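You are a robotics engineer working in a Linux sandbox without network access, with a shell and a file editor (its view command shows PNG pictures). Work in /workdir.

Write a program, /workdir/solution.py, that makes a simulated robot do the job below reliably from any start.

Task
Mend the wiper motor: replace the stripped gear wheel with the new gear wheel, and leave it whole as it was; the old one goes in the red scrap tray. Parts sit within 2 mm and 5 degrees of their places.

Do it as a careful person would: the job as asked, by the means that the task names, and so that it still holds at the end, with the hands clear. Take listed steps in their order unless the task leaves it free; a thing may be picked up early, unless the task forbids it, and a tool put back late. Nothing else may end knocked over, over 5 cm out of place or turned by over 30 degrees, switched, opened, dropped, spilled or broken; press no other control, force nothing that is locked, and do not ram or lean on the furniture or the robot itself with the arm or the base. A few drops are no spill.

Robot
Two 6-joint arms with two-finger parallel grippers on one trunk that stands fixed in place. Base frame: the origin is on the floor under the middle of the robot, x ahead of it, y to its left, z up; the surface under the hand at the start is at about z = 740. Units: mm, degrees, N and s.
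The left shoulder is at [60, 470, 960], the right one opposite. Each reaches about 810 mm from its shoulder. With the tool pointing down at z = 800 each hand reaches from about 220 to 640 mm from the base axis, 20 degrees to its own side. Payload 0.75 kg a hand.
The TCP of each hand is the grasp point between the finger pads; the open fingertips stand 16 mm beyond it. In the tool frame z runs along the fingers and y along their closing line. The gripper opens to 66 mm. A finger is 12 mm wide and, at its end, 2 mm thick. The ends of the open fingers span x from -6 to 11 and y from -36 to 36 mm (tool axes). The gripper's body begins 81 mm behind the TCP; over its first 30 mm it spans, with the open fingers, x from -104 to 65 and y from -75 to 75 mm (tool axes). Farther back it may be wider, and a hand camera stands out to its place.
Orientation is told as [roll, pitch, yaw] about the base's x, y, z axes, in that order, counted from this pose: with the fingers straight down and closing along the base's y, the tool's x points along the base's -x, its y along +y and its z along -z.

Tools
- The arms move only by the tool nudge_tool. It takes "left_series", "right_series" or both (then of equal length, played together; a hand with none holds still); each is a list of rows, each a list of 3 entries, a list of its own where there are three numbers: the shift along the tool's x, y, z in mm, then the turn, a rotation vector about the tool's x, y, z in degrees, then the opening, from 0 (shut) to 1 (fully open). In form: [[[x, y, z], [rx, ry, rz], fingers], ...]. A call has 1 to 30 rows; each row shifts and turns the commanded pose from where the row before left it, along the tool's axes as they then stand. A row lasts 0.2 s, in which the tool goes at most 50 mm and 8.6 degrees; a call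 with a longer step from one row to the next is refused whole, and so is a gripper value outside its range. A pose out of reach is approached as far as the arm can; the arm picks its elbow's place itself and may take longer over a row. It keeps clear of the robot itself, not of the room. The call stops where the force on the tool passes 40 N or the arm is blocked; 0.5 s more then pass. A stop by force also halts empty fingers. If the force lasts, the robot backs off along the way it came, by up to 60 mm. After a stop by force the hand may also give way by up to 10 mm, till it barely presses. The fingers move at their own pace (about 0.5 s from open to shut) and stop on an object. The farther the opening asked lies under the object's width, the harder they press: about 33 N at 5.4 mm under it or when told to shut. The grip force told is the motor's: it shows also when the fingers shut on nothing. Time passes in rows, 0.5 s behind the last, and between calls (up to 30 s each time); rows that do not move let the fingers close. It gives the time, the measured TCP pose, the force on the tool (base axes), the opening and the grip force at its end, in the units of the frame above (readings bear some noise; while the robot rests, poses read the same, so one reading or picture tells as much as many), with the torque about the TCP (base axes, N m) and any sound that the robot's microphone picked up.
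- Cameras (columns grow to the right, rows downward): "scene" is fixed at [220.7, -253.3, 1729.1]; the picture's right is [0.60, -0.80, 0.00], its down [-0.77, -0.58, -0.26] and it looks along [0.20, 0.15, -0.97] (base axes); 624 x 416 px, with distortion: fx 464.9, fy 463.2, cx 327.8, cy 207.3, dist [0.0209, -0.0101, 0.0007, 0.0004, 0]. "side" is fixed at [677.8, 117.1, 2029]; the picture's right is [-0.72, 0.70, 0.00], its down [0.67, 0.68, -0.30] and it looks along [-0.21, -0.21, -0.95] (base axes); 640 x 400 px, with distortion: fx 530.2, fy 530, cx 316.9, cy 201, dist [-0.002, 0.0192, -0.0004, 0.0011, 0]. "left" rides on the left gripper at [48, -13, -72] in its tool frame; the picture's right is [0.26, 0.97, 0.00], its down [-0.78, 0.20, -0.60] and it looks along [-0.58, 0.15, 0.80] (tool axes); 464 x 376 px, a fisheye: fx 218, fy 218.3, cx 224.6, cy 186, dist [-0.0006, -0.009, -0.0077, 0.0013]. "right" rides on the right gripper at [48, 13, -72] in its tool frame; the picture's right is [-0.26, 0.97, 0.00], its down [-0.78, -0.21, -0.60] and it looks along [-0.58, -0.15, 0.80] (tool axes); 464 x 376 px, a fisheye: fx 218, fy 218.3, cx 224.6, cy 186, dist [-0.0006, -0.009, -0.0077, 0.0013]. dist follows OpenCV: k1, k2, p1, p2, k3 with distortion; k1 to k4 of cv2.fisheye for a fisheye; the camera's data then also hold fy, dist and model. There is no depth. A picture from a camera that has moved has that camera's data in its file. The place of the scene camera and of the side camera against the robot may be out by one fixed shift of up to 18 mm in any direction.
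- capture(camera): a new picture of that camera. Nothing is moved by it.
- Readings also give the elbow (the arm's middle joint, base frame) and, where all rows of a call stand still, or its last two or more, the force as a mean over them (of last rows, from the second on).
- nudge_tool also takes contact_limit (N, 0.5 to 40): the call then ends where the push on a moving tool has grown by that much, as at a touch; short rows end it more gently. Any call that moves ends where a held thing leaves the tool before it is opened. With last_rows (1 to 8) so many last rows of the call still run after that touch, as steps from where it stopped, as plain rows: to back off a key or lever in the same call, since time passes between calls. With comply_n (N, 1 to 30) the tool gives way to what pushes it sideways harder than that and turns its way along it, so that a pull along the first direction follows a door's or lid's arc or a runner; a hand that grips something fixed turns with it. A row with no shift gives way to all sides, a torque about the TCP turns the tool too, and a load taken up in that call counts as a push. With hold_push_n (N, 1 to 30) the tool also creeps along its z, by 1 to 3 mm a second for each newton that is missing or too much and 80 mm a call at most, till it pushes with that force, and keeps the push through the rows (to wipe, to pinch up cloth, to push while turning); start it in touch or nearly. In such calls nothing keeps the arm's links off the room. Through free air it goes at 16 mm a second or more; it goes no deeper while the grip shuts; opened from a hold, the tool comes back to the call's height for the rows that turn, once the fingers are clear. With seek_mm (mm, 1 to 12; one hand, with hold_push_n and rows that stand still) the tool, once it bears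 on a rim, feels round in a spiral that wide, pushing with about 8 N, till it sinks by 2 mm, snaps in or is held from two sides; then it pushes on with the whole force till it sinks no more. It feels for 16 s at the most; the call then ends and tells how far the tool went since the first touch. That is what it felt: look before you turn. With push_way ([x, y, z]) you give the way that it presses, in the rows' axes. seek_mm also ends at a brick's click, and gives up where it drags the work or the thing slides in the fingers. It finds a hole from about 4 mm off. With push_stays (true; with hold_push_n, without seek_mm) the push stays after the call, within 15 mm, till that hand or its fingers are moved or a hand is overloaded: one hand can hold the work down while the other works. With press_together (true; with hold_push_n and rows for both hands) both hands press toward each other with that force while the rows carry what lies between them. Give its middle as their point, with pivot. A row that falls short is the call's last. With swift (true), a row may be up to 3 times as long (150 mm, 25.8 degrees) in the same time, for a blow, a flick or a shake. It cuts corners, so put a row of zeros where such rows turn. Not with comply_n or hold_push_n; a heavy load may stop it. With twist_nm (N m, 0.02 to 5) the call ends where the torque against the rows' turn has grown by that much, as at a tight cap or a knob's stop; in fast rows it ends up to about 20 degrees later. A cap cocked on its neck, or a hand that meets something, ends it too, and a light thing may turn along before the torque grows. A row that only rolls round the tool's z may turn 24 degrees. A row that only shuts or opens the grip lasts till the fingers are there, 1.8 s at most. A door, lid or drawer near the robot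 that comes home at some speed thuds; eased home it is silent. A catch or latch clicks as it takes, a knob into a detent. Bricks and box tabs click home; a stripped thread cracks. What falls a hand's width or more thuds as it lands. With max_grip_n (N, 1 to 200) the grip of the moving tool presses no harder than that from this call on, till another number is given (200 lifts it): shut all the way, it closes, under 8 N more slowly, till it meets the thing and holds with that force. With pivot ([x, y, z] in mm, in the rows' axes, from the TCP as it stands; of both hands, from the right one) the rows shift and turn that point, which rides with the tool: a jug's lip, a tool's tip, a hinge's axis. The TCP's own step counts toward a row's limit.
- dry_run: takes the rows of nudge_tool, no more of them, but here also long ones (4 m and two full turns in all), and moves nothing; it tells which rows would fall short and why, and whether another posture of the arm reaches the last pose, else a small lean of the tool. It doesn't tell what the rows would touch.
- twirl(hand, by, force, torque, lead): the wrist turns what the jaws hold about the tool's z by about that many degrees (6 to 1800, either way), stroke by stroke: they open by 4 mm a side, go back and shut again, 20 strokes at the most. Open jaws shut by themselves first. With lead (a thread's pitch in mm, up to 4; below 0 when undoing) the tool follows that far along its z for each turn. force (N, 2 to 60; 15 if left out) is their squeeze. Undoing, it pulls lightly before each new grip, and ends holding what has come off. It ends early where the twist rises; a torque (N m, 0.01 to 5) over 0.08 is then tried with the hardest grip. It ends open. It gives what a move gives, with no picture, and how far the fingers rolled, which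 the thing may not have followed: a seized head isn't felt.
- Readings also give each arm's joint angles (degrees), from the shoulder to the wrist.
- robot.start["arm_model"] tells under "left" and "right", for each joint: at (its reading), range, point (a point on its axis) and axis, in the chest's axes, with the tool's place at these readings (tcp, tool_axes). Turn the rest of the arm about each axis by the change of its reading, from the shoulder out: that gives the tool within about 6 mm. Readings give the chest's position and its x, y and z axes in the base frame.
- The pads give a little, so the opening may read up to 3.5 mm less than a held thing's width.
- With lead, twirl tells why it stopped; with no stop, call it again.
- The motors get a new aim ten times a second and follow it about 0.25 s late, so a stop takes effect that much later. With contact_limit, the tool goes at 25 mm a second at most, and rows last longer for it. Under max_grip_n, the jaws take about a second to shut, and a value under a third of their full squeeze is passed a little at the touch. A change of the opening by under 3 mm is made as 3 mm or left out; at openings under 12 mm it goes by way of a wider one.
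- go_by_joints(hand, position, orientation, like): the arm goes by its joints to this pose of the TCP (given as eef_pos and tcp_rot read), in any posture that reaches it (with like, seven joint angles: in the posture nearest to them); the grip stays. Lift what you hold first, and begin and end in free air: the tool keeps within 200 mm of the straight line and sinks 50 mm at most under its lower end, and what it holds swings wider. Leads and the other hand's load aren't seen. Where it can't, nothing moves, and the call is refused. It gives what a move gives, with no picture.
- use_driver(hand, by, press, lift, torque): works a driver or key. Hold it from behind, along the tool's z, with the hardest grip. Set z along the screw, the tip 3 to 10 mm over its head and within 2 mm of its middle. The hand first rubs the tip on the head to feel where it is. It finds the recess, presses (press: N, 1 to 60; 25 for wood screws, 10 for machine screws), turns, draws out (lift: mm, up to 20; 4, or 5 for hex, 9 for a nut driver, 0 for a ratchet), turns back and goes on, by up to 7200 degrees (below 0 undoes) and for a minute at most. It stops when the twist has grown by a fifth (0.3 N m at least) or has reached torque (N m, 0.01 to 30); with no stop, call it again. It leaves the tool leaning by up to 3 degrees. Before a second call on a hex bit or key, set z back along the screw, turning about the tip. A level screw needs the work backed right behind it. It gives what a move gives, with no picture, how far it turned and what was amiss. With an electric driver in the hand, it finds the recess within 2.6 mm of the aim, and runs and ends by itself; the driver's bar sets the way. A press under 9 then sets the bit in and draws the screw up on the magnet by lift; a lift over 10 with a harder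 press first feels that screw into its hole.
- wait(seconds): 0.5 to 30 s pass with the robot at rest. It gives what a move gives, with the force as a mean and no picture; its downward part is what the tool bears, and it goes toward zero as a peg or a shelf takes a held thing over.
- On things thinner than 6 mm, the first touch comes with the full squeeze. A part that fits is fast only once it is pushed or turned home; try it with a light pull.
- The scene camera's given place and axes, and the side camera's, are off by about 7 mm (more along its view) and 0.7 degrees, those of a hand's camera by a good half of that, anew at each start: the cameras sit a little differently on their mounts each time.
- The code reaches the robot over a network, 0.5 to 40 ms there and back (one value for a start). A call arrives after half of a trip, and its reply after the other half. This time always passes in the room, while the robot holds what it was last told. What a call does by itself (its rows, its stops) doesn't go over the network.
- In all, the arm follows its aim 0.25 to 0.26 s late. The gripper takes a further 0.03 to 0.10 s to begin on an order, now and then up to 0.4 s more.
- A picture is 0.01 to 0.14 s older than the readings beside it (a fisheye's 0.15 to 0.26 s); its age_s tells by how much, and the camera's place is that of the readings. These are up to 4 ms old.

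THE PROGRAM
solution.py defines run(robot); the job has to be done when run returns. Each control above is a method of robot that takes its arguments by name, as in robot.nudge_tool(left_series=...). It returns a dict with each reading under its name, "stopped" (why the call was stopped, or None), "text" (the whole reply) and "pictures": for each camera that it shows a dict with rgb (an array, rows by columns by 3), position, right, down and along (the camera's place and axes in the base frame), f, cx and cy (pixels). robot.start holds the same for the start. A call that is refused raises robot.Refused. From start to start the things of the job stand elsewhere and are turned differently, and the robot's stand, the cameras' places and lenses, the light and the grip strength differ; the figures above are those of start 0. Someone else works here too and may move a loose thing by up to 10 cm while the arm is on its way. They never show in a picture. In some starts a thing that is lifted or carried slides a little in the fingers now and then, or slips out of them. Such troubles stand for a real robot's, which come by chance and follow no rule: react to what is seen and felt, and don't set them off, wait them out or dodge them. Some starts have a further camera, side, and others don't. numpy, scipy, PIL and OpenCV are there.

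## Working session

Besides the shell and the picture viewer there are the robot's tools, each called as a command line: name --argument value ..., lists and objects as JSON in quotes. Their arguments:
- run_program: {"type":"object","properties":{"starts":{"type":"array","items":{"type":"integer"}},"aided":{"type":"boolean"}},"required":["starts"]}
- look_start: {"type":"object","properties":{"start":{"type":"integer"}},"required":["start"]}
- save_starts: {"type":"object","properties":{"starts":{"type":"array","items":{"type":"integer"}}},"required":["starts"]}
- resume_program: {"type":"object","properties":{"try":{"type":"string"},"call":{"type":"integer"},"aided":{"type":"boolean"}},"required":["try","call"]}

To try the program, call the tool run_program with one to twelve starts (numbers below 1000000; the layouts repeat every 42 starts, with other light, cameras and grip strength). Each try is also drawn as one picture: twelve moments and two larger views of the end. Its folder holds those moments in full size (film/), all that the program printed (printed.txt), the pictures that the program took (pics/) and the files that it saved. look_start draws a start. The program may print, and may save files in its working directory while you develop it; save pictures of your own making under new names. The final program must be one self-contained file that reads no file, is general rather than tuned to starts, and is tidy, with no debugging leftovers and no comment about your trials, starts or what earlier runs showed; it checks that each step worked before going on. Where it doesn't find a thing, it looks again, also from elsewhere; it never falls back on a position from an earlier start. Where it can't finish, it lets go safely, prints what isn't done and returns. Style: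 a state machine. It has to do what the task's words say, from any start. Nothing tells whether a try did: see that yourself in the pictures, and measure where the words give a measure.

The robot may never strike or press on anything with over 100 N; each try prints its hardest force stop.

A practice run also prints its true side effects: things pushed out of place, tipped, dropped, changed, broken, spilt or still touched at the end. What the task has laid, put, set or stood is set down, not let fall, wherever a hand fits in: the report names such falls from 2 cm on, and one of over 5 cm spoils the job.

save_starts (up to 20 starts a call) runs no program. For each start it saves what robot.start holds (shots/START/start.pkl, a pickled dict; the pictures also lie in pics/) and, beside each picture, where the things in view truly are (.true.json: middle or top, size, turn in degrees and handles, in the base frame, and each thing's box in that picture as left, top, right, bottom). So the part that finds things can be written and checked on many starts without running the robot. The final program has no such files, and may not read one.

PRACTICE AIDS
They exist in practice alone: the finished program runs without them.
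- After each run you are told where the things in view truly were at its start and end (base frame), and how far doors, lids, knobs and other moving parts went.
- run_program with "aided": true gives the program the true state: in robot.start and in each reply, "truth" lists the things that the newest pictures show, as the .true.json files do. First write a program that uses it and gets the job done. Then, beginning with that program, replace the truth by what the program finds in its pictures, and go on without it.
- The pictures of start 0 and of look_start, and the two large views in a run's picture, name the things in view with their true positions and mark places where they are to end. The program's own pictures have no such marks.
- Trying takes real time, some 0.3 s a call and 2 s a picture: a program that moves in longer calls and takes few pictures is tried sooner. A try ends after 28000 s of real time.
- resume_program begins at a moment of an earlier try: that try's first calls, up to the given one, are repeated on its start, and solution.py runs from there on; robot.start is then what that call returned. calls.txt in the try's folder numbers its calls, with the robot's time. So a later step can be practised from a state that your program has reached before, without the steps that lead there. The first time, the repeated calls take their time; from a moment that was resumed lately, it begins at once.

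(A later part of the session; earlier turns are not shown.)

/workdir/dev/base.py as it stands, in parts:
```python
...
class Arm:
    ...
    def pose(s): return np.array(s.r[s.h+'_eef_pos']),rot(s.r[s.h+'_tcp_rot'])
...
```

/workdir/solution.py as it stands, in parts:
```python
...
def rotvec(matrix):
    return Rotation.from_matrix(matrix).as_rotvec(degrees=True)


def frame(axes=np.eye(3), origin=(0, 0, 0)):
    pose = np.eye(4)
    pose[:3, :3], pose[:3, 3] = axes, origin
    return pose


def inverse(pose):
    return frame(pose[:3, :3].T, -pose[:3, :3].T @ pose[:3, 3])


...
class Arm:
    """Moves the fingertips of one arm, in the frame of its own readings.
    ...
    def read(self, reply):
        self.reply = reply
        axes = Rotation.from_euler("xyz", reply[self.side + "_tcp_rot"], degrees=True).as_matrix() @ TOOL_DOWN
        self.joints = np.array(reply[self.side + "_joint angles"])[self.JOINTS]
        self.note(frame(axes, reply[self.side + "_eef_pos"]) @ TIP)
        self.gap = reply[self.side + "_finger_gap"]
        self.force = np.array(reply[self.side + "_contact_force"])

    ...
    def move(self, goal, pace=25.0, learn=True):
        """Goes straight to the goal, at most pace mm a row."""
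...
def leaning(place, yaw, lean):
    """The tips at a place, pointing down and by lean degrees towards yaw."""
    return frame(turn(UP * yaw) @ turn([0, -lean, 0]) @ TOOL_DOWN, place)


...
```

View /tmp/a.png

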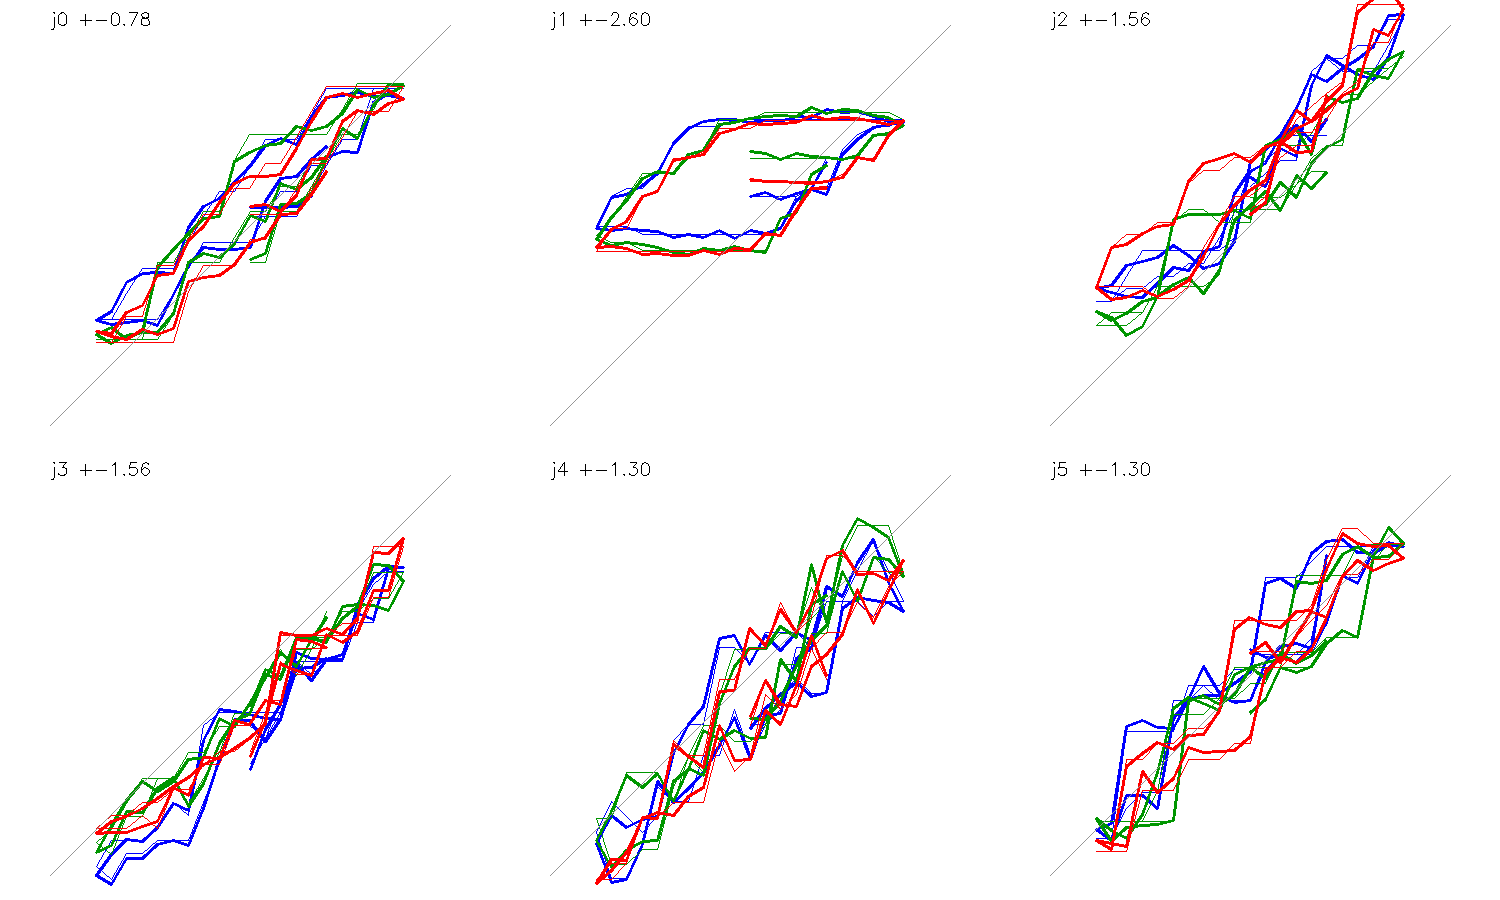

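```bash
cd /workdir && cat > dev/exp2.py <<'EOF'
import pickle
np.set_printoptions(suppress=True,precision=2,linewidth=220,sign=' ',floatmode='fixed')
def run(robot):
    L=Arm(robot,'left'); L.move(frame(L.pose[:3,:3],[250,330,1030]))
    A=Arm(robot,'right'); D={}
    def nat(p,lean=15):
        a=np.array(p)-A.shoulder; return leaning(p,np.degrees(np.arctan2(a[1],a[0])),lean)
    A.move(nat([427,-41,900]))
    def series(tag,rows,n=14,**kw):
        P=[]
        for i in range(n):
            A.read(robot.nudge_tool(right_series=[[list(r[:3]),list(r[3:]),1.0] for r in rows],**kw)); P.append(A.pose)
        d=np.array([np.r_[(inverse(a)@b)[:3,3],rotvec((inverse(a)@b)[:3,:3])] for a,b in zip(P[2:-1],P[3:])]); D[tag]=P
        print(tag.ljust(14),d.mean(0),d.std(0))
    Z=[0.]*6
    series('zero',[Z])
    for s in (0.001,0.04,0.1,0.3,1.0): series(f'y{s}',[[0,s,0,0,0,0]])
    series('y.3+z',[[0,-.3,0,0,0,0],Z,Z,Z])
    series('y.1x3',[[0,-.1,0,0,0,0]]*3)
    series('y.03x10',[[0,-.03,0,0,0,0]]*10)
    series('y+5-5',[[0,5,0,0,0,0],[0,-5,0,0,0,0],Z,Z])
    series('y+5-5slow',[[0,5,0,0,0,0],Z,Z,[0,-4,0,0,0,0],[0,-.7,0,0,0,0],[0,-.2,0,0,0,0],[0,-.1,0,0,0,0],Z])
    series('x.3',[[.3,0,0,0,0,0]]); series('x-.3',[[-.3,0,0,0,0,0]])
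    series('z.3',[[0,0,.3,0,0,0]]); series('z1',[[0,0,1,0,0,0]])
    series('rz.1',[[0,0,0,0,0,.1]]); series('rz.04',[[0,0,0,0,0,.04]])
    series('y.3lim',[[0,.3,0,0,0,0]],contact_limit=20)
    pickle.dump(D,open('D.pkl','wb'))
EOF
cat src/[1-6]0_*.py dev/exp2.py > solution.py
```

```text
(no output)
```

run_program --starts '[0]' --aided true

```text
start 0: the program ran to its end; ended at 255 s after 254 calls; force stops 0; side effects: none; picture: runs/010_start0/film.png
truly, at the start (base frame, mm): new gear wheel middle [321.0, -183.0, 779.0], turned -94.0 degrees; gear case cover middle [427.0, -41.0, 805.0], turned -90.0 degrees; scrap top [507.0, -265.0, 756.0], turned -90.0 degrees; red scrap tray middle [507.0, -265.0, 767.0], turned -90.0 degrees; wiper motor middle [442.0, -87.0, 778.0], turned -90.0 degrees; yellow work board middle [452.0, -60.0, 761.0], turned -90.0 degrees
truly, at the end (base frame, mm): new gear wheel middle [321.0, -183.0, 779.0], turned -94.0 degrees; gear case cover middle [427.0, -41.0, 805.0], turned -90.0 degrees; scrap top [507.0, -265.0, 756.0], turned -90.0 degrees; wiper motor middle [442.0, -87.0, 778.0], turned -90.0 degrees; yellow work board middle [452.0, -60.0, 761.0], turned -90.0 degrees; red scrap tray middle [507.0, -265.0, 767.0], turned -90.0 degrees; wiper motor leaflet middle [751.0, -102.0, 873.0], turned -93.0 degrees
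zero           [ 0.08 -0.07  0.11  0.02  0.01 -0.01] [ 0.12  0.18  0.17  0.05  0.03  0.03]
y0.001         [ 0.03  0.00  0.03  0.00  0.00  0.00] [ 0.05  0.03  0.05  0.00  0.00  0.00]
y0.04          [ 0.01 -0.01 -0.00  0.00  0.00  0.00] [ 0.03  0.07  0.01  0.00  0.00  0.00]
y0.1           [-0.02  0.02 -0.01 -0.00 -0.00 -0.01] [ 0.04  0.03  0.04  0.01  0.00  0.03]
y0.3           [ 0.05  0.38  0.03  0.00  0.00  0.02] [ 0.07  0.45  0.14  0.01  0.00  0.06]
y1.0           [ 0.02  1.10 -0.06 -0.00 -0.00 -0.01] [ 0.14  0.48  0.12  0.01  0.00  0.03]
y.3+z          [-0.01 -0.16  0.04  0.00  0.01  0.01] [ 0.08  0.30  0.09  0.01  0.03  0.03]
y.1x3          [ 0.04 -0.39  0.07  0.01  0.01 -0.00] [ 0.17  0.44  0.13  0.03  0.03  0.00]
y.03x10        [-0.02 -0.08 -0.02 -0.01  0.01  0.01] [ 0.05  0.09  0.04  0.03  0.03  0.03]
y+5-5          [ 0.05  0.03  0.05 -0.00  0.01 -0.00] [ 0.18  0.31  0.16  0.02  0.03  0.06]
y+5-5slow      [-0.03 -0.02  0.04  0.00 -0.01  0.01] [ 0.24  0.92  0.23  0.06  0.07  0.08]
x.3            [ 0.52 -0.03  0.57  0.00  0.05 -0.00] [ 0.59  0.09  0.55  0.00  0.09  0.00]
x-.3           [-0.44  0.01 -0.50 -0.00 -0.05  0.00] [ 0.34  0.12  0.41  0.04  0.05  0.00]
z.3            [-0.13 -0.02 -0.01  0.00 -0.02  0.00] [ 0.12  0.06  0.06  0.00  0.04  0.00]
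z1             [-0.01  0.04  0.88 -0.00 -0.01  0.00] [ 0.19  0.12  0.50  0.00  0.05  0.00]
rz.1           [ 0.03  0.03  0.13 -0.01  0.01  0.13] [ 0.40  0.19  0.16  0.05  0.11  0.21]
rz.04          [-0.04  0.01  0.07  0.00 -0.00  0.04] [ 0.07  0.04  0.05  0.01  0.04  0.08]
y.3lim         [ 0.07  0.25  0.08 -0.00  0.01  0.02] [ 0.07  0.37  0.08  0.02  0.03  0.04]
```

```bash
cd /workdir && ls -la . src dev runs && cat mk.sh && wc -l src/* && cat src/10_geometry.py src/20_arm.py
```

```text
.:
total 92
drwxr-xr-x  8 agent agent  4096 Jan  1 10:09 .
drwxr-xr-x 22 root  root   4096 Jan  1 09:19 ..
drwxr-xr-x  2 agent agent  4096 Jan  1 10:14 dev
-rwxr-xr-x  1 agent agent   222 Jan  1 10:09 mk.sh
drwxr-xr-x  2 agent agent  4096 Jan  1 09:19 pics
drwxr-xr-x 11 agent agent  4096 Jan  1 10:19 runs
drwxr-xr-x 62 agent agent  4096 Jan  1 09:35 shots
-rw-r--r--  1 agent agent 54538 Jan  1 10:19 solution.py
drwxr-xr-x  2 agent agent  4096 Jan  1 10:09 src
drwxr-xr-x  3 agent agent  4096 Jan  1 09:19 start0

dev:
total 4524
drwxr-xr-x 2 agent agent    4096 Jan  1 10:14 .
drwxr-xr-x 8 agent agent    4096 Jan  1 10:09 ..
-rw-r--r-- 1 agent agent 2669716 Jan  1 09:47 a.png
-rw-r--r-- 1 agent agent  988373 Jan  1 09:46 b.png
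-rw-r--r-- 1 agent agent    6112 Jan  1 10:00 ba.py
-rw-r--r-- 1 agent agent    1659 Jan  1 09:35 base.py
-rw-r--r-- 1 agent agent  854903 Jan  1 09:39 c.png
-rw-r--r-- 1 agent agent    2734 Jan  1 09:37 cam.py
-rw-r--r-- 1 agent agent    1296 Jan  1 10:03 colstat.py
-rw-r--r-- 1 agent agent     701 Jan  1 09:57 dumplog.py
-rw-r--r-- 1 agent agent    1177 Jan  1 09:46 edge.py
-rw-r--r-- 1 agent agent    2528 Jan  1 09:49 exp1.py
-rw-r--r-- 1 agent agent    1425 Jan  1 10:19 exp2.py
-rw-r--r-- 1 agent agent    2273 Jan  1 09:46 fing.pkl
-rw-r--r-- 1 agent agent    3168 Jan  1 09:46 fing.py
-rw-r--r-- 1 agent agent    1061 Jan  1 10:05 fm.py
-rw-r--r-- 1 agent agent    1043 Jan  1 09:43 kin.py
-rw-r--r-- 1 agent agent     190 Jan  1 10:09 lib.py
-rw-r--r-- 1 agent agent     693 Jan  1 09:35 lst.py
-rw-r--r-- 1 agent agent    3222 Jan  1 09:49 model0.py
-rw-r--r-- 1 agent agent     856 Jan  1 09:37 mont.py
-rw-r--r-- 1 agent agent    1040 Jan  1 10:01 ov.py
-rw-r--r-- 1 agent agent    2588 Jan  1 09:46 statm.py
-rw-r--r-- 1 agent agent     399 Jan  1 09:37 t1.py
-rw-r--r-- 1 agent agent     700 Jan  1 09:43 t2.py
-rw-r--r-- 1 agent agent     946 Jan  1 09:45 t3.py
-rw-r--r-- 1 agent agent     495 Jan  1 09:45 t4.py
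-rw-r--r-- 1 agent agent     780 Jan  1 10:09 t_board.py
-rw-r--r-- 1 agent agent    3717 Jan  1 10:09 tail.py
-rwxr-xr-x 1 agent agent     278 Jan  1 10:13 tr.sh

runs:
total 44
drwxr-xr-x 11 agent agent 4096 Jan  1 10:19 .
drwxr-xr-x  8 agent agent 4096 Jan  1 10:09 ..
drwxr-xr-x  4 agent agent 4096 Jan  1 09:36 004_start0
drwxr-xr-x  4 agent agent 4096 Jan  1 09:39 005_start0
drwxr-xr-x  4 agent agent 4096 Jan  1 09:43 006_start0
drwxr-xr-x  4 agent agent 4096 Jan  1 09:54 007_start0
drwxr-xr-x  4 agent agent 4096 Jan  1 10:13 008_start0
drwxr-xr-x  4 agent agent 4096 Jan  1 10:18 009_start0
drwxr-xr-x  4 agent agent 4096 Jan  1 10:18 009_start1
drwxr-xr-x  4 agent agent 4096 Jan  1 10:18 009_start2
drwxr-xr-x  4 agent agent 4096 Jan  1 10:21 010_start0

src:
total 72
drwxr-xr-x 2 agent agent  4096 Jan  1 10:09 .
drwxr-xr-x 8 agent agent  4096 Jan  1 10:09 ..
-rw-r--r-- 1 agent agent  2185 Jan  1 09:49 10_geometry.py
-rw-r--r-- 1 agent agent  7281 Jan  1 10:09 20_arm.py
-rw-r--r-- 1 agent agent  9355 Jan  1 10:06 30_picture.py
-rw-r--r-- 1 agent agent  8896 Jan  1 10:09 40_things.py
-rw-r--r-- 1 agent agent 15065 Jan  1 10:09 50_hand.py
-rw-r--r-- 1 agent agent 10331 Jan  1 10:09 60_job.py
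#!/bin/sh
cd /workdir
if [ "$1" = final ]; then cat src/[1-6]0_*.py > solution.py; else cat src/[1-6]0_*.py dev/tail.py $1 > solution.py; fi
python3 -c "import ast;ast.parse(open('solution.py').read())"; wc -l solution.py
   74 src/10_geometry.py
  146 src/20_arm.py
  197 src/30_picture.py
  233 src/40_things.py
  291 src/50_hand.py
  268 src/60_job.py
 1209 total
"""Mend the wiper motor: swap the stripped gear wheel for the new one and close the case again.

All places are told in the board's frame: its origin lies under the gear case, x runs across the board away
from the robot, y along it, and z is the height over the floor.  Each picture of the right hand's camera is
fitted to the board and the motor, which tells where the fingertips truly are.  Units: mm, degrees, N.
"""
from collections import namedtuple

import cv2
import numpy as np
from scipy.spatial.transform import Rotation

UP = np.array([0.0, 0.0, 1.0])


# ---------------------------------------------------------------------------------------------- geometry

def turn(rotvec):
    return Rotation.from_rotvec(rotvec, degrees=True).as_matrix()


def rotvec(matrix):
    return Rotation.from_matrix(matrix).as_rotvec(degrees=True)


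def frame(axes=np.eye(3), origin=(0, 0, 0)):
    pose = np.eye(4)
    pose[:3, :3], pose[:3, 3] = axes, origin
    return pose


def inverse(pose):
    return frame(pose[:3, :3].T, -pose[:3, :3].T @ pose[:3, 3])


def carry(pose, points):
    return np.asarray(points, float) @ pose[:3, :3].T + pose[:3, 3]


def offset(pose, step):
    """The pose shifted by step[:3] and turned about its own origin by step[3:], both in the parent's axes."""
    step = np.asarray(step, float)
    axes = turn(step[3:]) @ pose[:3, :3] if len(step) > 3 else pose[:3, :3]
    return frame(axes, pose[:3, 3] + step[:3])


def difference(start, end):
    """The step with which offset() leads from start to end."""
    return np.r_[end[:3, 3] - start[:3, 3], rotvec(end[:3, :3] @ start[:3, :3].T)]


def length(vector):
    return float(np.linalg.norm(vector))


def unit(vectors):
    return vectors / (np.linalg.norm(vectors, axis=-1, keepdims=True) + 1e-12)


def angle(a, b):
    return float(np.degrees(np.arccos(np.clip(unit(a) @ unit(b), -1, 1))))


def swing(a, b):
    """The shortest turn that takes direction a to direction b."""
    axis = np.cross(a, b)
    return turn(unit(axis if length(axis) > 1e-9 else np.cross(a, [0.6, 0.8, 0.0])) * angle(a, b))


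def square(axes):
    u, _, vt = np.linalg.svd(np.asarray(axes, float))
    return u @ vt


# --------------------------------------------------------------------------------------------------- arm

TOOL_DOWN = np.diag([-1.0, 1.0, -1.0])
TIP = frame(origin=(3.8, 0.0, 16.5))          # the middle between the fingertips, in the tool's frame
FULL_GAP = 66.0


class Arm:
    """Moves the fingertips of one arm, in the frame of its own readings.

    Friction holds each joint until its command leads it by some angle, which differs with the direction.
    These leads are learnt from the readings and added to the commands, so that the tips keep to their line.
    """

    JOINTS = [0, 1, 3, 4, 5, 6]
    FINE = np.array([0.025, 0.03, 0.06, 0.12, 0.08, 0.2])

    def __init__(self, robot, side):
        self.robot, self.side = robot, side
        model = robot.start["arm_model"][side]
        chest = frame(square(np.transpose(robot.start["chest axes"])), robot.start["chest position"])
        self.zero = np.array(model["at"])[self.JOINTS]
        self.limits = np.array(model["range"])[self.JOINTS]
        self.pivots = carry(chest, np.array(model["point"])[self.JOINTS])
        self.axes = unit(np.array(model["axis"])[self.JOINTS]) @ chest[:3, :3].T
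        self.home = chest @ frame(square(np.transpose(model["tool_axes"])), model["tcp"]) @ TIP
        self.shoulder = self.pivots[1]
        self.lead_up = np.array([0.12, 0.3, 0.5, 0.5, 0.1, 0.15])
        self.lead_down = np.array([-0.18, -2.0, -0.35, 0.0, -0.35, -0.15])
        self.read(robot.start)
        self.command = self.pose
        self.opening = self.gap / FULL_GAP

    def read(self, reply):
        self.reply = reply
        axes = Rotation.from_euler("xyz", reply[self.side + "_tcp_rot"], degrees=True).as_matrix() @ TOOL_DOWN
        self.joints = np.array(reply[self.side + "_joint angles"])[self.JOINTS]
        self.note(frame(axes, reply[self.side + "_eef_pos"]) @ TIP)
        self.gap = reply[self.side + "_finger_gap"]
        self.force = np.array(reply[self.side + "_contact_force"])

    def note(self, pose):
        self.pose, self.joints = pose, self.solve(pose, self.joints)[0]

    def forward(self, joints):
        """The pose of the tips at these joint angles, and its change per degree of each joint."""
        chain, axes, pivots = np.eye(4), [], []
        for axis, pivot, change in zip(self.axes, self.pivots, joints - self.zero):
            axes.append(chain[:3, :3] @ axis)
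            pivots.append(carry(chain, pivot))
            spin = turn(axis * change)
            chain = chain @ frame(spin, pivot - spin @ pivot)
        pose = chain @ self.home
        return pose, np.vstack([np.radians(np.cross(axes, pose[:3, 3] - pivots)).T, np.transpose(axes)])

    def solve(self, pose, joints):
        """Joint angles for a pose, near the given ones, and whether they reach it with room to spare."""
        joints = np.array(joints, float)
        for _ in range(40):
            now, slope = self.forward(joints)
            change = np.linalg.solve(slope.T @ slope + 1e-4 * np.eye(6), slope.T @ difference(now, pose))
            joints += change / max(1.0, np.abs(change).max() / 12)
            if np.abs(change).max() < 2e-3:
                inside = np.all((joints > self.limits[:, 0] + 4) & (joints < self.limits[:, 1] - 4))
                return joints, bool(inside and joints[2] > 22)
        return joints, False

    def reaches(self, pose):
        away = pose[:3, 3] - self.shoulder
        return self.solve(pose, [np.degrees(np.arctan2(away[1], away[0])), 10, 80, 0, 80, 0])[1]

    def lead(self, travel):
        """The lead for each joint that is to travel so far; one that is to stay is left slack."""
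        slack = (self.lead_up + self.lead_down) / 2
        slack[1] = self.lead_up[1] - 0.5
        return np.where(travel > self.FINE, self.lead_up, np.where(travel < -self.FINE, self.lead_down, slack))

    def send(self, poses, **options):
        """Commands one row for each pose."""
        rows = []
        for pose in poses:
            step = TIP @ inverse(self.command) @ pose @ inverse(TIP)
            parts = int(max(length(step[:3, 3]) / 45, length(rotvec(step[:3, :3])) / 8)) + 1
            whole, start = difference(self.command, pose), self.command
            for part in range(1, parts + 1):
                target = offset(start, whole * part / parts)
                step = TIP @ inverse(self.command) @ target @ inverse(TIP)
                rows.append([step[:3, 3].tolist(), rotvec(step[:3, :3]).tolist(), float(self.opening)])
                self.command = target
        for first in range(0, len(rows), 30):
            self.read(self.robot.nudge_tool(**{self.side + "_series": rows[first:first + 30]}, **options))
            if self.reply["stopped"]:
                raise Stopped(self.reply["stopped"])

    def move(self, goal, pace=25.0, learn=True):
        """Goes straight to the goal, at most pace mm a row."""
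        start, way = self.pose, difference(self.pose, goal)
        count = int(max(length(way[:3]) / pace, length(way[3:]) / min(6.0, pace))) + 1
        path = [self.joints]
        for row in range(1, count + 1):
            joints, reached = self.solve(offset(start, way * row / count), path[-1])
            if not reached and row == count:
                raise OutOfReach(goal[:3, 3].round())
            path.append(joints)
        span = max(1, int(np.ceil(count / max(1.0, length(way[:3]) / 12))))
        travels = [path[min(count, max(row, span))] - path[max(0, row - span)] for row in range(1, count + 1)]
        commands = [joints + self.lead(travel) for joints, travel in zip(path[1:], travels)]
        commands = [path[0] + self.lead(travels[0])] * (count > 1) + commands + commands[-1:] * 2
        self.send([self.forward(joints)[0] for joints in commands + [path[-1] + self.lead(np.zeros(6))]])
        if learn:
            change = np.clip(0.6 * (path[-1] - self.joints), -0.4, 0.4)
            self.lead_up += change * (travels[-1] > self.FINE)
            self.lead_down += change * (travels[-1] < -self.FINE)

    def settle(self, goal, within=0.5, tries=4):
        """Corrects until the readings are at the goal."""
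        for _ in range(tries):
            miss = difference(self.pose, goal)
            if length(miss[:2]) < within and abs(miss[2]) < 2 * within and length(miss[3:]) < 0.4 + within / 2:
                break
            self.move(goal)

    def recover(self):
        """After a stop the commanded pose is unknown: rises into free air and sets it anew."""
        self.command = self.pose
        self.send([offset(self.pose, UP * height) for height in range(5, 55, 5)])
        goal = offset(self.pose, UP * 5)
        tool = goal @ inverse(TIP)
        angles = Rotation.from_matrix(tool[:3, :3] @ TOOL_DOWN).as_euler("xyz", degrees=True)
        self.read(self.robot.go_by_joints(hand=self.side, position=tool[:3, 3].tolist(), orientation=angles.tolist(),
                                          like=list(self.reply[self.side + "_joint angles"])))
        self.command = goal

    def fingers(self, gap):
        self.opening = min(1.0, gap / FULL_GAP)
        self.send([self.command] * 3)


class Stopped(Exception):
    """The robot ended a move by itself."""


class OutOfReach(Exception):
    """The arm cannot take a pose."""
```

```bash
cd /workdir && cat src/30_picture.py
```

```text
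# ---------------------------------------------------------------------------------------------- pictures

def brightness(rgb):
    return rgb.mean(-1)


def yellowness(rgb):
    return (2 * rgb[..., 1] - rgb[..., 0] - rgb[..., 2]) / (rgb.sum(-1) + 10)


def warmth(rgb):
    return (rgb[..., 1] - rgb[..., 2]) / (rgb[..., 1] + rgb[..., 2] + 10)


def blueness(rgb):
    return (rgb[..., 2] - rgb[..., 0]) / (rgb[..., 2] + rgb[..., 0] + 20)


def redness(rgb):
    return (rgb[..., 0] - rgb[..., 1]) / (rgb[..., 0] + rgb[..., 1] + 20)


def ramp(value, none, full):
    return np.clip((value - none) / (full - none), 0, 1)


class Picture:
    """One picture of a hand camera, with its fisheye lens."""

    VIEW_RADIUS, LAST_ROW = 226, 275

    def __init__(self, data):
        self.rgb = cv2.GaussianBlur(np.asarray(data["rgb"], np.float32), (0, 0), 0.6)
        self.pose = frame(square(np.transpose([data["right"], data["down"], data["along"]])), data["position"])
        self.focal = np.array([data["f"], data["fy"]])
        self.centre = np.array([data["cx"], data["cy"]])
        self.bend = np.r_[data["dist"][3::-1], 1.0]
        self.hidden = np.ones(self.rgb.shape[:2], np.uint8)
        cv2.circle(self.hidden, tuple(self.centre.astype(int).tolist()), self.VIEW_RADIUS, 0, -1)
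        self.hidden[self.LAST_ROW:] = 1

    def pixels(self, points):
        """Where points of the camera's frame show."""
        radius = np.hypot(points[..., 0], points[..., 1]) + 1e-9
        theta = np.minimum(np.arctan2(radius, points[..., 2]), 1.6)
        scale = theta * np.polyval(self.bend, theta ** 2) / radius
        return points[..., :2] * scale[..., None] * self.focal + self.centre

    def rays(self, pixels):
        flat = (np.asarray(pixels, float) - self.centre) / self.focal
        radius = np.linalg.norm(flat, axis=-1, keepdims=True) + 1e-9
        theta = radius
        for _ in range(5):
            theta = radius / np.polyval(self.bend, theta ** 2)
        return np.concatenate([flat * np.sin(theta) / radius, np.cos(theta)], -1)

    def shape(self, pose, pieces, margin=0):
        """The mask of convex pieces, each a cloud of points in a frame with that pose."""
        mask = np.zeros(self.hidden.shape, np.uint8)
        for piece in pieces:
            points = carry(inverse(self.pose) @ pose, piece)
            points = points[unit(points)[:, 2] > 0.1]
            if len(points) > 2:
                hull = cv2.convexHull(self.pixels(points).round().astype(np.int32))
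                cv2.fillConvexPoly(mask, hull, 1)
                if margin:
                    cv2.polylines(mask, [hull], True, 1, 2 * margin)
        return mask

    def colours(self, pixels):
        pixels = np.atleast_2d(pixels).astype(np.float32)
        maps = pixels.reshape(-1, pixels.shape[-2], 2)
        return cv2.remap(self.rgb, maps, None, cv2.INTER_LINEAR).reshape(pixels.shape[:-1] + (3,))

    def shows(self, pixels, hidden=None):
        hidden = self.hidden if hidden is None else hidden
        column, row = np.moveaxis(np.round(pixels).astype(int), -1, 0)
        rows, columns = hidden.shape
        inside = (column > 2) & (column < columns - 3) & (row > 2) & (row < rows - 3)
        return inside & (hidden[row.clip(0, rows - 1), column.clip(0, columns - 1)] == 0)

    def edges(self, pixels, normals, reach, test, grain):
        """Looks along each normal for the best edge that passes test(inner colour, outer colour).

        The colours are averaged over grain pixels along the edge, which smooths away the teeth of a wheel.
        """
        stretch = max(1.0, grain / 4)
        steps = 0.5 * stretch * np.arange(-6 - int(2 * reach / stretch), 7 + int(2 * reach / stretch))
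        line = pixels[:, None] + normals[:, None] * steps[:, None]
        across = (normals[:, ::-1] * [-1, 1])[:, None] * max(2.5, grain)
        profile = sum(self.colours(line + across * share) for share in (-0.4, -0.2, 0.0, 0.2, 0.4)) / 5
        jump = np.linalg.norm(profile[:, 4:-8] - profile[:, 8:-4], axis=2)
        steps = steps[6:-6]
        good = test(profile[:, 1:-11], profile[:, 11:-1]) & (jump > 8)
        good[:, 1:-1] &= (jump[:, 1:-1] >= jump[:, :-2]) & (jump[:, 1:-1] > jump[:, 2:])
        good[:, [0, -1]] = False
        score = good * np.sqrt(jump) * np.exp(-0.5 * (steps / reach) ** 2)
        rows, best = np.arange(len(pixels)), score.argmax(1).clip(1, len(steps) - 2)
        low, top, high = (jump[rows, best + k] for k in (-1, 0, 1))
        distance = steps[best] + 0.25 * stretch * (low - high) / np.minimum(low - 2 * top + high, -1e-6)
        return pixels + normals * distance[:, None], score[rows, best] > 0

    def plan_view(self, height, hidden, cell):
        """The picture as seen from straight above on a level plane: places, colours, and which of them show."""
        x, y = np.meshgrid(*(np.arange(-450, 451, cell) + self.pose[k, 3] for k in (0, 1)), indexing="ij")
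        places = np.stack([x, y, np.full(x.shape, height)], -1)
        pixels = self.pixels(carry(inverse(self.pose), places))
        steep = unit(places - self.pose[:3, 3])[..., 2] < -0.35
        return places, self.colours(pixels), steep & self.shows(pixels, hidden)


# A piece of outline: points, their tangents (anticlockwise round the inside, as the camera sees it),
# a test of the colours on its two sides, and the length of its teeth.
Edge = namedtuple("Edge", "points tangents test grain", defaults=[0.0])
# A rigid thing: place(parameters) is its pose in the camera's frame, outline(eye) its edges as seen from eye.
Body = namedtuple("Body", "place outline hidden")
Fit = namedtuple("Fit", "values found sought")


def stroke(start, end, count, test, margin=0.0):
    start, end = np.array(start, float), np.array(end, float)
    shares = margin + (1 - 2 * margin) * (np.arange(count) + 0.5) / count
    return Edge(start + (end - start) * shares[:, None], np.tile(unit(end - start), (count, 1)), test)


def rectangle(xs, ys, z, spacing, test, margin=0.0):
    corners = np.array([(xs[0], ys[0], z), (xs[1], ys[0], z), (xs[1], ys[1], z), (xs[0], ys[1], z)], float)
    return [stroke(a, b, max(1, int(length(b - a) / spacing)), test, margin / length(b - a))
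            for a, b in zip(corners, np.roll(corners, -1, 0))]


def ring(centre, radius, count, test=None, grain=0.0):
    turns = np.arange(count) * 2 * np.pi / count
    outward = np.stack([np.cos(turns), np.sin(turns), 0 * turns], 1)
    return Edge(np.array(centre, float) + radius * outward, np.cross(UP, outward), test, grain)


def only(edge, keep):
    return edge._replace(points=edge.points[keep], tangents=edge.tangents[keep])


def facing(edge, eye):
    """How squarely the wall under each point of a level outline faces the eye, from -1 to 1."""
    return (np.cross(edge.tangents, UP) * unit(eye - edge.points)).sum(1)


def far_side(edge, eye):
    return only(edge, facing(edge, eye) <= 0)


def near_side(edge, eye):
    return only(edge, facing(edge, eye) > 0)


def fit(picture, bodies, prior, reaches, values=None):
    """Finds the parameters at which the bodies' outlines lie on the picture's edges.

    prior holds how far each parameter may be from zero; the edges are sought anew within each of the reaches.
    """
    prior = np.asarray(prior, float)
    values = np.zeros(len(prior)) if values is None else np.array(values, float)
    for reach in reaches:
        matches, sought = [], []
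        for body in bodies:
            pose = body.place(values)
            parts = [(np.zeros((0, 3)), np.zeros((0, 2)), np.zeros((0, 2)))]
            sought.append(0)
            for edge in body.outline(inverse(pose)[:3, 3]):
                pixels = picture.pixels(carry(pose, edge.points))
                keep = picture.shows(pixels, body.hidden)
                if not keep.any():
                    continue
                edge, pixels = only(edge, keep), pixels[keep]
                along = (picture.pixels(carry(pose, edge.points + 0.1 * edge.tangents)) - pixels) / 0.1
                normals = unit(along)[:, ::-1] * [-1, 1]
                grain = edge.grain * np.linalg.norm(along, axis=1).mean()
                found, good = picture.edges(pixels, normals, reach, edge.test, grain)
                good &= picture.shows(found, body.hidden)
                parts.append((edge.points[good], found[good], normals[good] / max(1.0, grain / 4)))
                sought[-1] += len(pixels)
            matches.append([np.concatenate(column) for column in zip(*parts)])

        def misses(trial):
            return [((picture.pixels(carry(body.place(trial), points)) - found) * normals).sum(1)
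                    for body, (points, found, normals) in zip(bodies, matches)]

        scale = max(0.4, reach / 5)
        for _ in range(4):
            miss = np.concatenate(misses(values))
            slope = np.stack([np.concatenate(misses(values + step)) - miss
                              for step in 0.01 * np.eye(len(values))], 1) / 0.01
            weight = 1 / (1 + (miss / scale) ** 2) / (2 * scale) ** 2
            normal = slope.T @ (slope * weight[:, None]) + np.diag(prior ** -2)
            values = values - np.linalg.solve(normal, slope.T @ (weight * miss) + values / prior ** 2)
    return Fit(values, np.array([(np.abs(miss) < 1.0).sum() for miss in misses(values)]), np.array(sought))
```

```bash
cd /workdir && cat src/40_things.py
```

```text
# ------------------------------------------------------------------------------- the board and the motor

TABLE_TOP, BOARD_TOP = 740.0, 752.0
BOARD_X, BOARD_Y = (-125.0, 175.0), (-294.0, 256.0)
RESTS = [(-50.4, -204.2, 779.0), (125.2, 111.3, 779.0)]
CASE = frame(turn([0.6, 0.2, 0.0]), (0.0, 0.0, 782.3))     # the motor's frame: the middle of the case's floor
RIM = 18.3

# What stands on the board for good, as upright walls with round ends: start, end, radius, top.
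FIXTURES = [((0, 0), (0, 0), 36, 801), ((0, 0), (0, 0), 49, 784), ((42, -70), (42, -112), 29, 807),
            ((42, -50), (42, 22), 9, 792), ((25, -89), (59, -89), 25, 783)]
FIXTURES += [(rest[:2], rest[:2], 14, rest[2]) for rest in RESTS]


def yellow_inside(inner, outer):
    return ((warmth(inner) - warmth(outer) > 0.05) & (yellowness(inner) > 0.075) & (redness(outer) < 0.2)
            & (brightness(inner) > 70) & (brightness(outer) > 50))


def grey_inside(inner, outer):
    return (warmth(outer) - warmth(inner) > 0.06) & (warmth(inner) < 0.16)


def white_inside(inner, outer):
    return (inner[..., 2] > 1.15 * outer[..., 2]) & (warmth(inner) < 0.15) & (brightness(inner) > 70)


def black_inside(inner, outer):
    return (brightness(inner) < 0.65 * brightness(outer)) & (brightness(inner) < 100)


def darker_inside(inner, outer):
    return brightness(inner) < 0.88 * brightness(outer)


def blue_inside(inner, outer):
    return (blueness(inner) - blueness(outer) > 0.15) & (blueness(inner) > 0.08)


def blue_outside(inner, outer):
    return blue_inside(outer, inner)


def brass_inside(inner, outer):
    return (warmth(inner) > 0.17) & (redness(inner) > 0.03)


def brown_inside(inner, outer):
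    return (redness(inner) > 0.07) & (warmth(inner) > 0.12) & (inner[..., 0] < 0.85 * outer[..., 0])


def red_inside(inner, outer):
    return (redness(inner) > 0.28) & (redness(outer) < 0.2)


def yellow(rgb):
    return ramp(yellowness(rgb), 0.055, 0.085) * ramp(warmth(rgb), 0.12, 0.18)


def black(rgb):
    return ramp(brightness(rgb), 115, 90) * ramp(warmth(rgb), 0.14, 0.08) * ramp(np.abs(blueness(rgb)), 0.25, 0.15)


def board_outline(eye):
    edges = [far_side(side, eye) for side in rectangle(BOARD_X, BOARD_Y, BOARD_TOP, 8, yellow_inside)]
    for rest in RESTS:
        edges += [far_side(ring(rest, 13.4, 20, grey_inside), eye), near_side(ring(rest, 5.5, 12, darker_inside), eye)]
    return edges + rectangle((7.3, 15.4), (-107.2, -70.7), 782.3, 4, white_inside, 1)[:3]


def motor_outline(eye):
    """The label, the tops of two legs, and the rim of the gear case."""
    edges = rectangle((35.9, 48.5), (-109.6, -62.8), 23.7, 3, white_inside, 1)
    for leg in ((-32.2, 27.05, 0.4), (-32.2, -27.0, 0.4)):
        edges += [ring(leg, 6.65, 12, grey_inside), ring(leg, 2.8, 12, darker_inside)]
    return edges + [ring((0, 0, RIM), 35.8, 50, grey_inside)]


def ground(x, y):
    """The height of the board or the table at these places."""
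    inside = (x > BOARD_X[0]) & (x < BOARD_X[1]) & (y > BOARD_Y[0]) & (y < BOARD_Y[1])
    return np.where(inside, BOARD_TOP, TABLE_TOP)


def clearance(points, walls):
    """How far the nearest of the points stays from the walls."""
    least = np.inf
    for start, end, radius, top in walls:
        run, apart = np.subtract(end, start), points[:, :2] - start
        share = np.clip(apart @ run / (run @ run + 1e-9), 0, 1)
        aside = np.linalg.norm(apart - share[:, None] * run, axis=1) - radius
        least = min(least, np.maximum(aside, points[:, 2] - top).min())
    return least


def cloud(corners):
    """Corners and points between them, close enough together to follow the lens's bending."""
    corners = np.array(corners, float)
    shares = np.linspace(0, 0.5, 3)[:, None]
    return (corners[:, None, None] + (corners[None, :, None] - corners[:, None, None]) * shares).reshape(-1, 3)


def box(xs, ys, zs):
    return cloud([(x, y, z) for x in xs for y in ys for z in zs])


BOARD_PIECES = [np.vstack([ring((x, y, z), 14, 12).points for z in (BOARD_TOP, top)]) for x, y, top in RESTS]
BOARD_PIECES.append(box((7, 77), (-108, -70), (BOARD_TOP, 783)))
MOTOR_PIECES = [box((16, 68), (-136, -50), (-25, 16)), box((32, 52), (-130, -50), (0, 24)),
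                box((33, 51), (-50, 28), (-10, 9)), box((-39, -25), (-34, 34), (-30, 1)),
                np.vstack([ring((0, 0, z), 36, 24).points for z in (-6, RIM)])]


# ------------------------------------------------------------------------------------------ loose things

class Thing:
    """Something loose.  Its frame has its origin at its foot, and z along its axis.

    likeness(rgb) is near 1 on its colour.  That shows at its spots, and from afar within patch mm of its middle,
    which lies level mm up its axis.
    """

    turns = [np.eye(3)]
    play = (1.0, 1.0, 1.0)

    def __init__(self, name):
        self.name, self.pose, self.under = name, None, None

    def middle(self, pose=None):
        return carry(self.pose if pose is None else pose, (0, 0, self.level))

    def points(self, pose=None):
        return carry(self.pose if pose is None else pose, np.vstack(self.pieces))

    def postures(self, eye, ray):
        """The ways it may lie on the ground, with its middle on this ray."""
        for axes in self.turns:
            rise = self.middle(frame(axes))[2] - self.points(frame(axes))[:, 2].min()
            middle = eye + ray * (BOARD_TOP + rise - eye[2]) / ray[2]
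            middle += ray * (ground(*middle[:2]) - BOARD_TOP) / ray[2]
            yield frame(axes, middle - axes[:, 2] * self.level)


class Tray(Thing):
    level, patch, floor = 15.0, 50.0, 4.0
    play = (1.0, 1.0, 8.0)
    pieces = [box((-55, 55), (-60, 60), (0, 30))]
    spots = ring((0, 0, 20), 44, 24).points
    turns = [turn([0, 0, yaw]) for yaw in range(0, 180, 20)]

    def likeness(self, rgb):
        return ramp(redness(rgb), 0.2, 0.3) * ramp(warmth(rgb), 0.3, 0.2)

    def outline(self, eye):
        return ([far_side(side, eye) for side in rectangle((-55, 55), (-60, 60), 30, 5, red_inside, 8)]
                + [near_side(side, eye) for side in rectangle((-53, 53), (-58, 58), 1, 5, red_inside, 8)])

    def walls(self):
        corners = carry(self.pose, [(-53, -58, 30), (53, -58, 30), (53, 58, 30), (-53, 58, 30)])
        return [(a[:2], b[:2], 2, max(a[2], b[2])) for a, b in zip(corners, np.roll(corners, 1, 0))]

    def holds(self, part):
        x, y, z = carry(inverse(self.pose), part.middle())
        return abs(x) < 40 and abs(y) < 45 and z < 45


class Part(Thing):
    """A round part of the motor, made of tiers (radius, bottom, top); the last one is the hub to grip.

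    Its foot begins to engage entry mm over the floor of the case, and is home at seat mm.
    """

    def __init__(self, name):
        super().__init__(name)
        self.pieces = [np.vstack([ring((0, 0, z), radius, 24).points for z in ends]) for radius, *ends in self.tiers]
        self.radius = max(tier[0] for tier in self.tiers)
        radius, bottom, top = self.tiers[-1]
        self.hub, self.opening, self.grip = 2 * radius, 2 * radius + 18, bottom + 0.36 * (top - bottom)

    def walls(self):
        return [(self.middle()[:2], self.middle()[:2], self.radius, self.points()[:, 2].max())]


class Gear(Part):
    tiers = [(5.0, 0.0, 26.0), (29.5, 26.0, 38.0), (8.8, 38.0, 54.0)]
    level, patch, entry, seat = 38.0, 26.0, 0.0, -26.0
    spots = ring((0, 0, 38), 19, 24).points
    turns = [np.eye(3)] + [turn([0, 0, yaw]) @ turn([0, 47, 0]) for yaw in range(0, 360, 30)]

    def outline(self, eye):
        return [ring((0, 0, 38), 28.4, 56, self.test, 3.2)]


class NewGear(Gear):
    test = staticmethod(white_inside)

    def likeness(self, rgb):
        return ramp(warmth(rgb), 0.12, 0.08) * ramp(brightness(rgb), 70, 100) * ramp(redness(rgb), 0.15, 0.1)


class OldGear(Gear):
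    test = staticmethod(brown_inside)

    def likeness(self, rgb):
        return ramp(redness(rgb), 0.07, 0.11) * ramp(redness(rgb), 0.35, 0.27) * ramp(warmth(rgb), 0.13, 0.18)


class Disc(Part):
    tiers = [(24.0, 0.0, 1.7), (13.0, 1.7, 13.0)]
    level, patch, entry, seat = 9.0, 13.0, 28.0, 12.0
    spots = ring((0, 0, 12), 11.5, 24).points

    def likeness(self, rgb):
        return ramp(blueness(rgb), 0.08, 0.2)

    def outline(self, eye):
        return [far_side(ring((0, 0, 12.7), 13, 40, blue_inside), eye),
                near_side(ring((0, 0, 1.9), 13, 40, blue_inside), eye), ring((0, 0, 1.6), 24, 40, brass_inside)]


class Cover(Part):
    tiers = [(31.0, 0.0, 6.0), (36.0, 6.0, 9.0), (18.6, 9.0, 21.0)]
    level, patch, entry, seat = 9.0, 33.0, RIM, RIM - 6.0
    spots = ring((0, 0, 9), 28, 24).points

    def likeness(self, rgb):
        return black(rgb)

    def outline(self, eye):
        return [far_side(ring((0, 0, 8.8), 35.8, 80, black_inside), eye),
                near_side(ring((0, 0, 7.2), 35.8, 80, black_inside), eye)]
```

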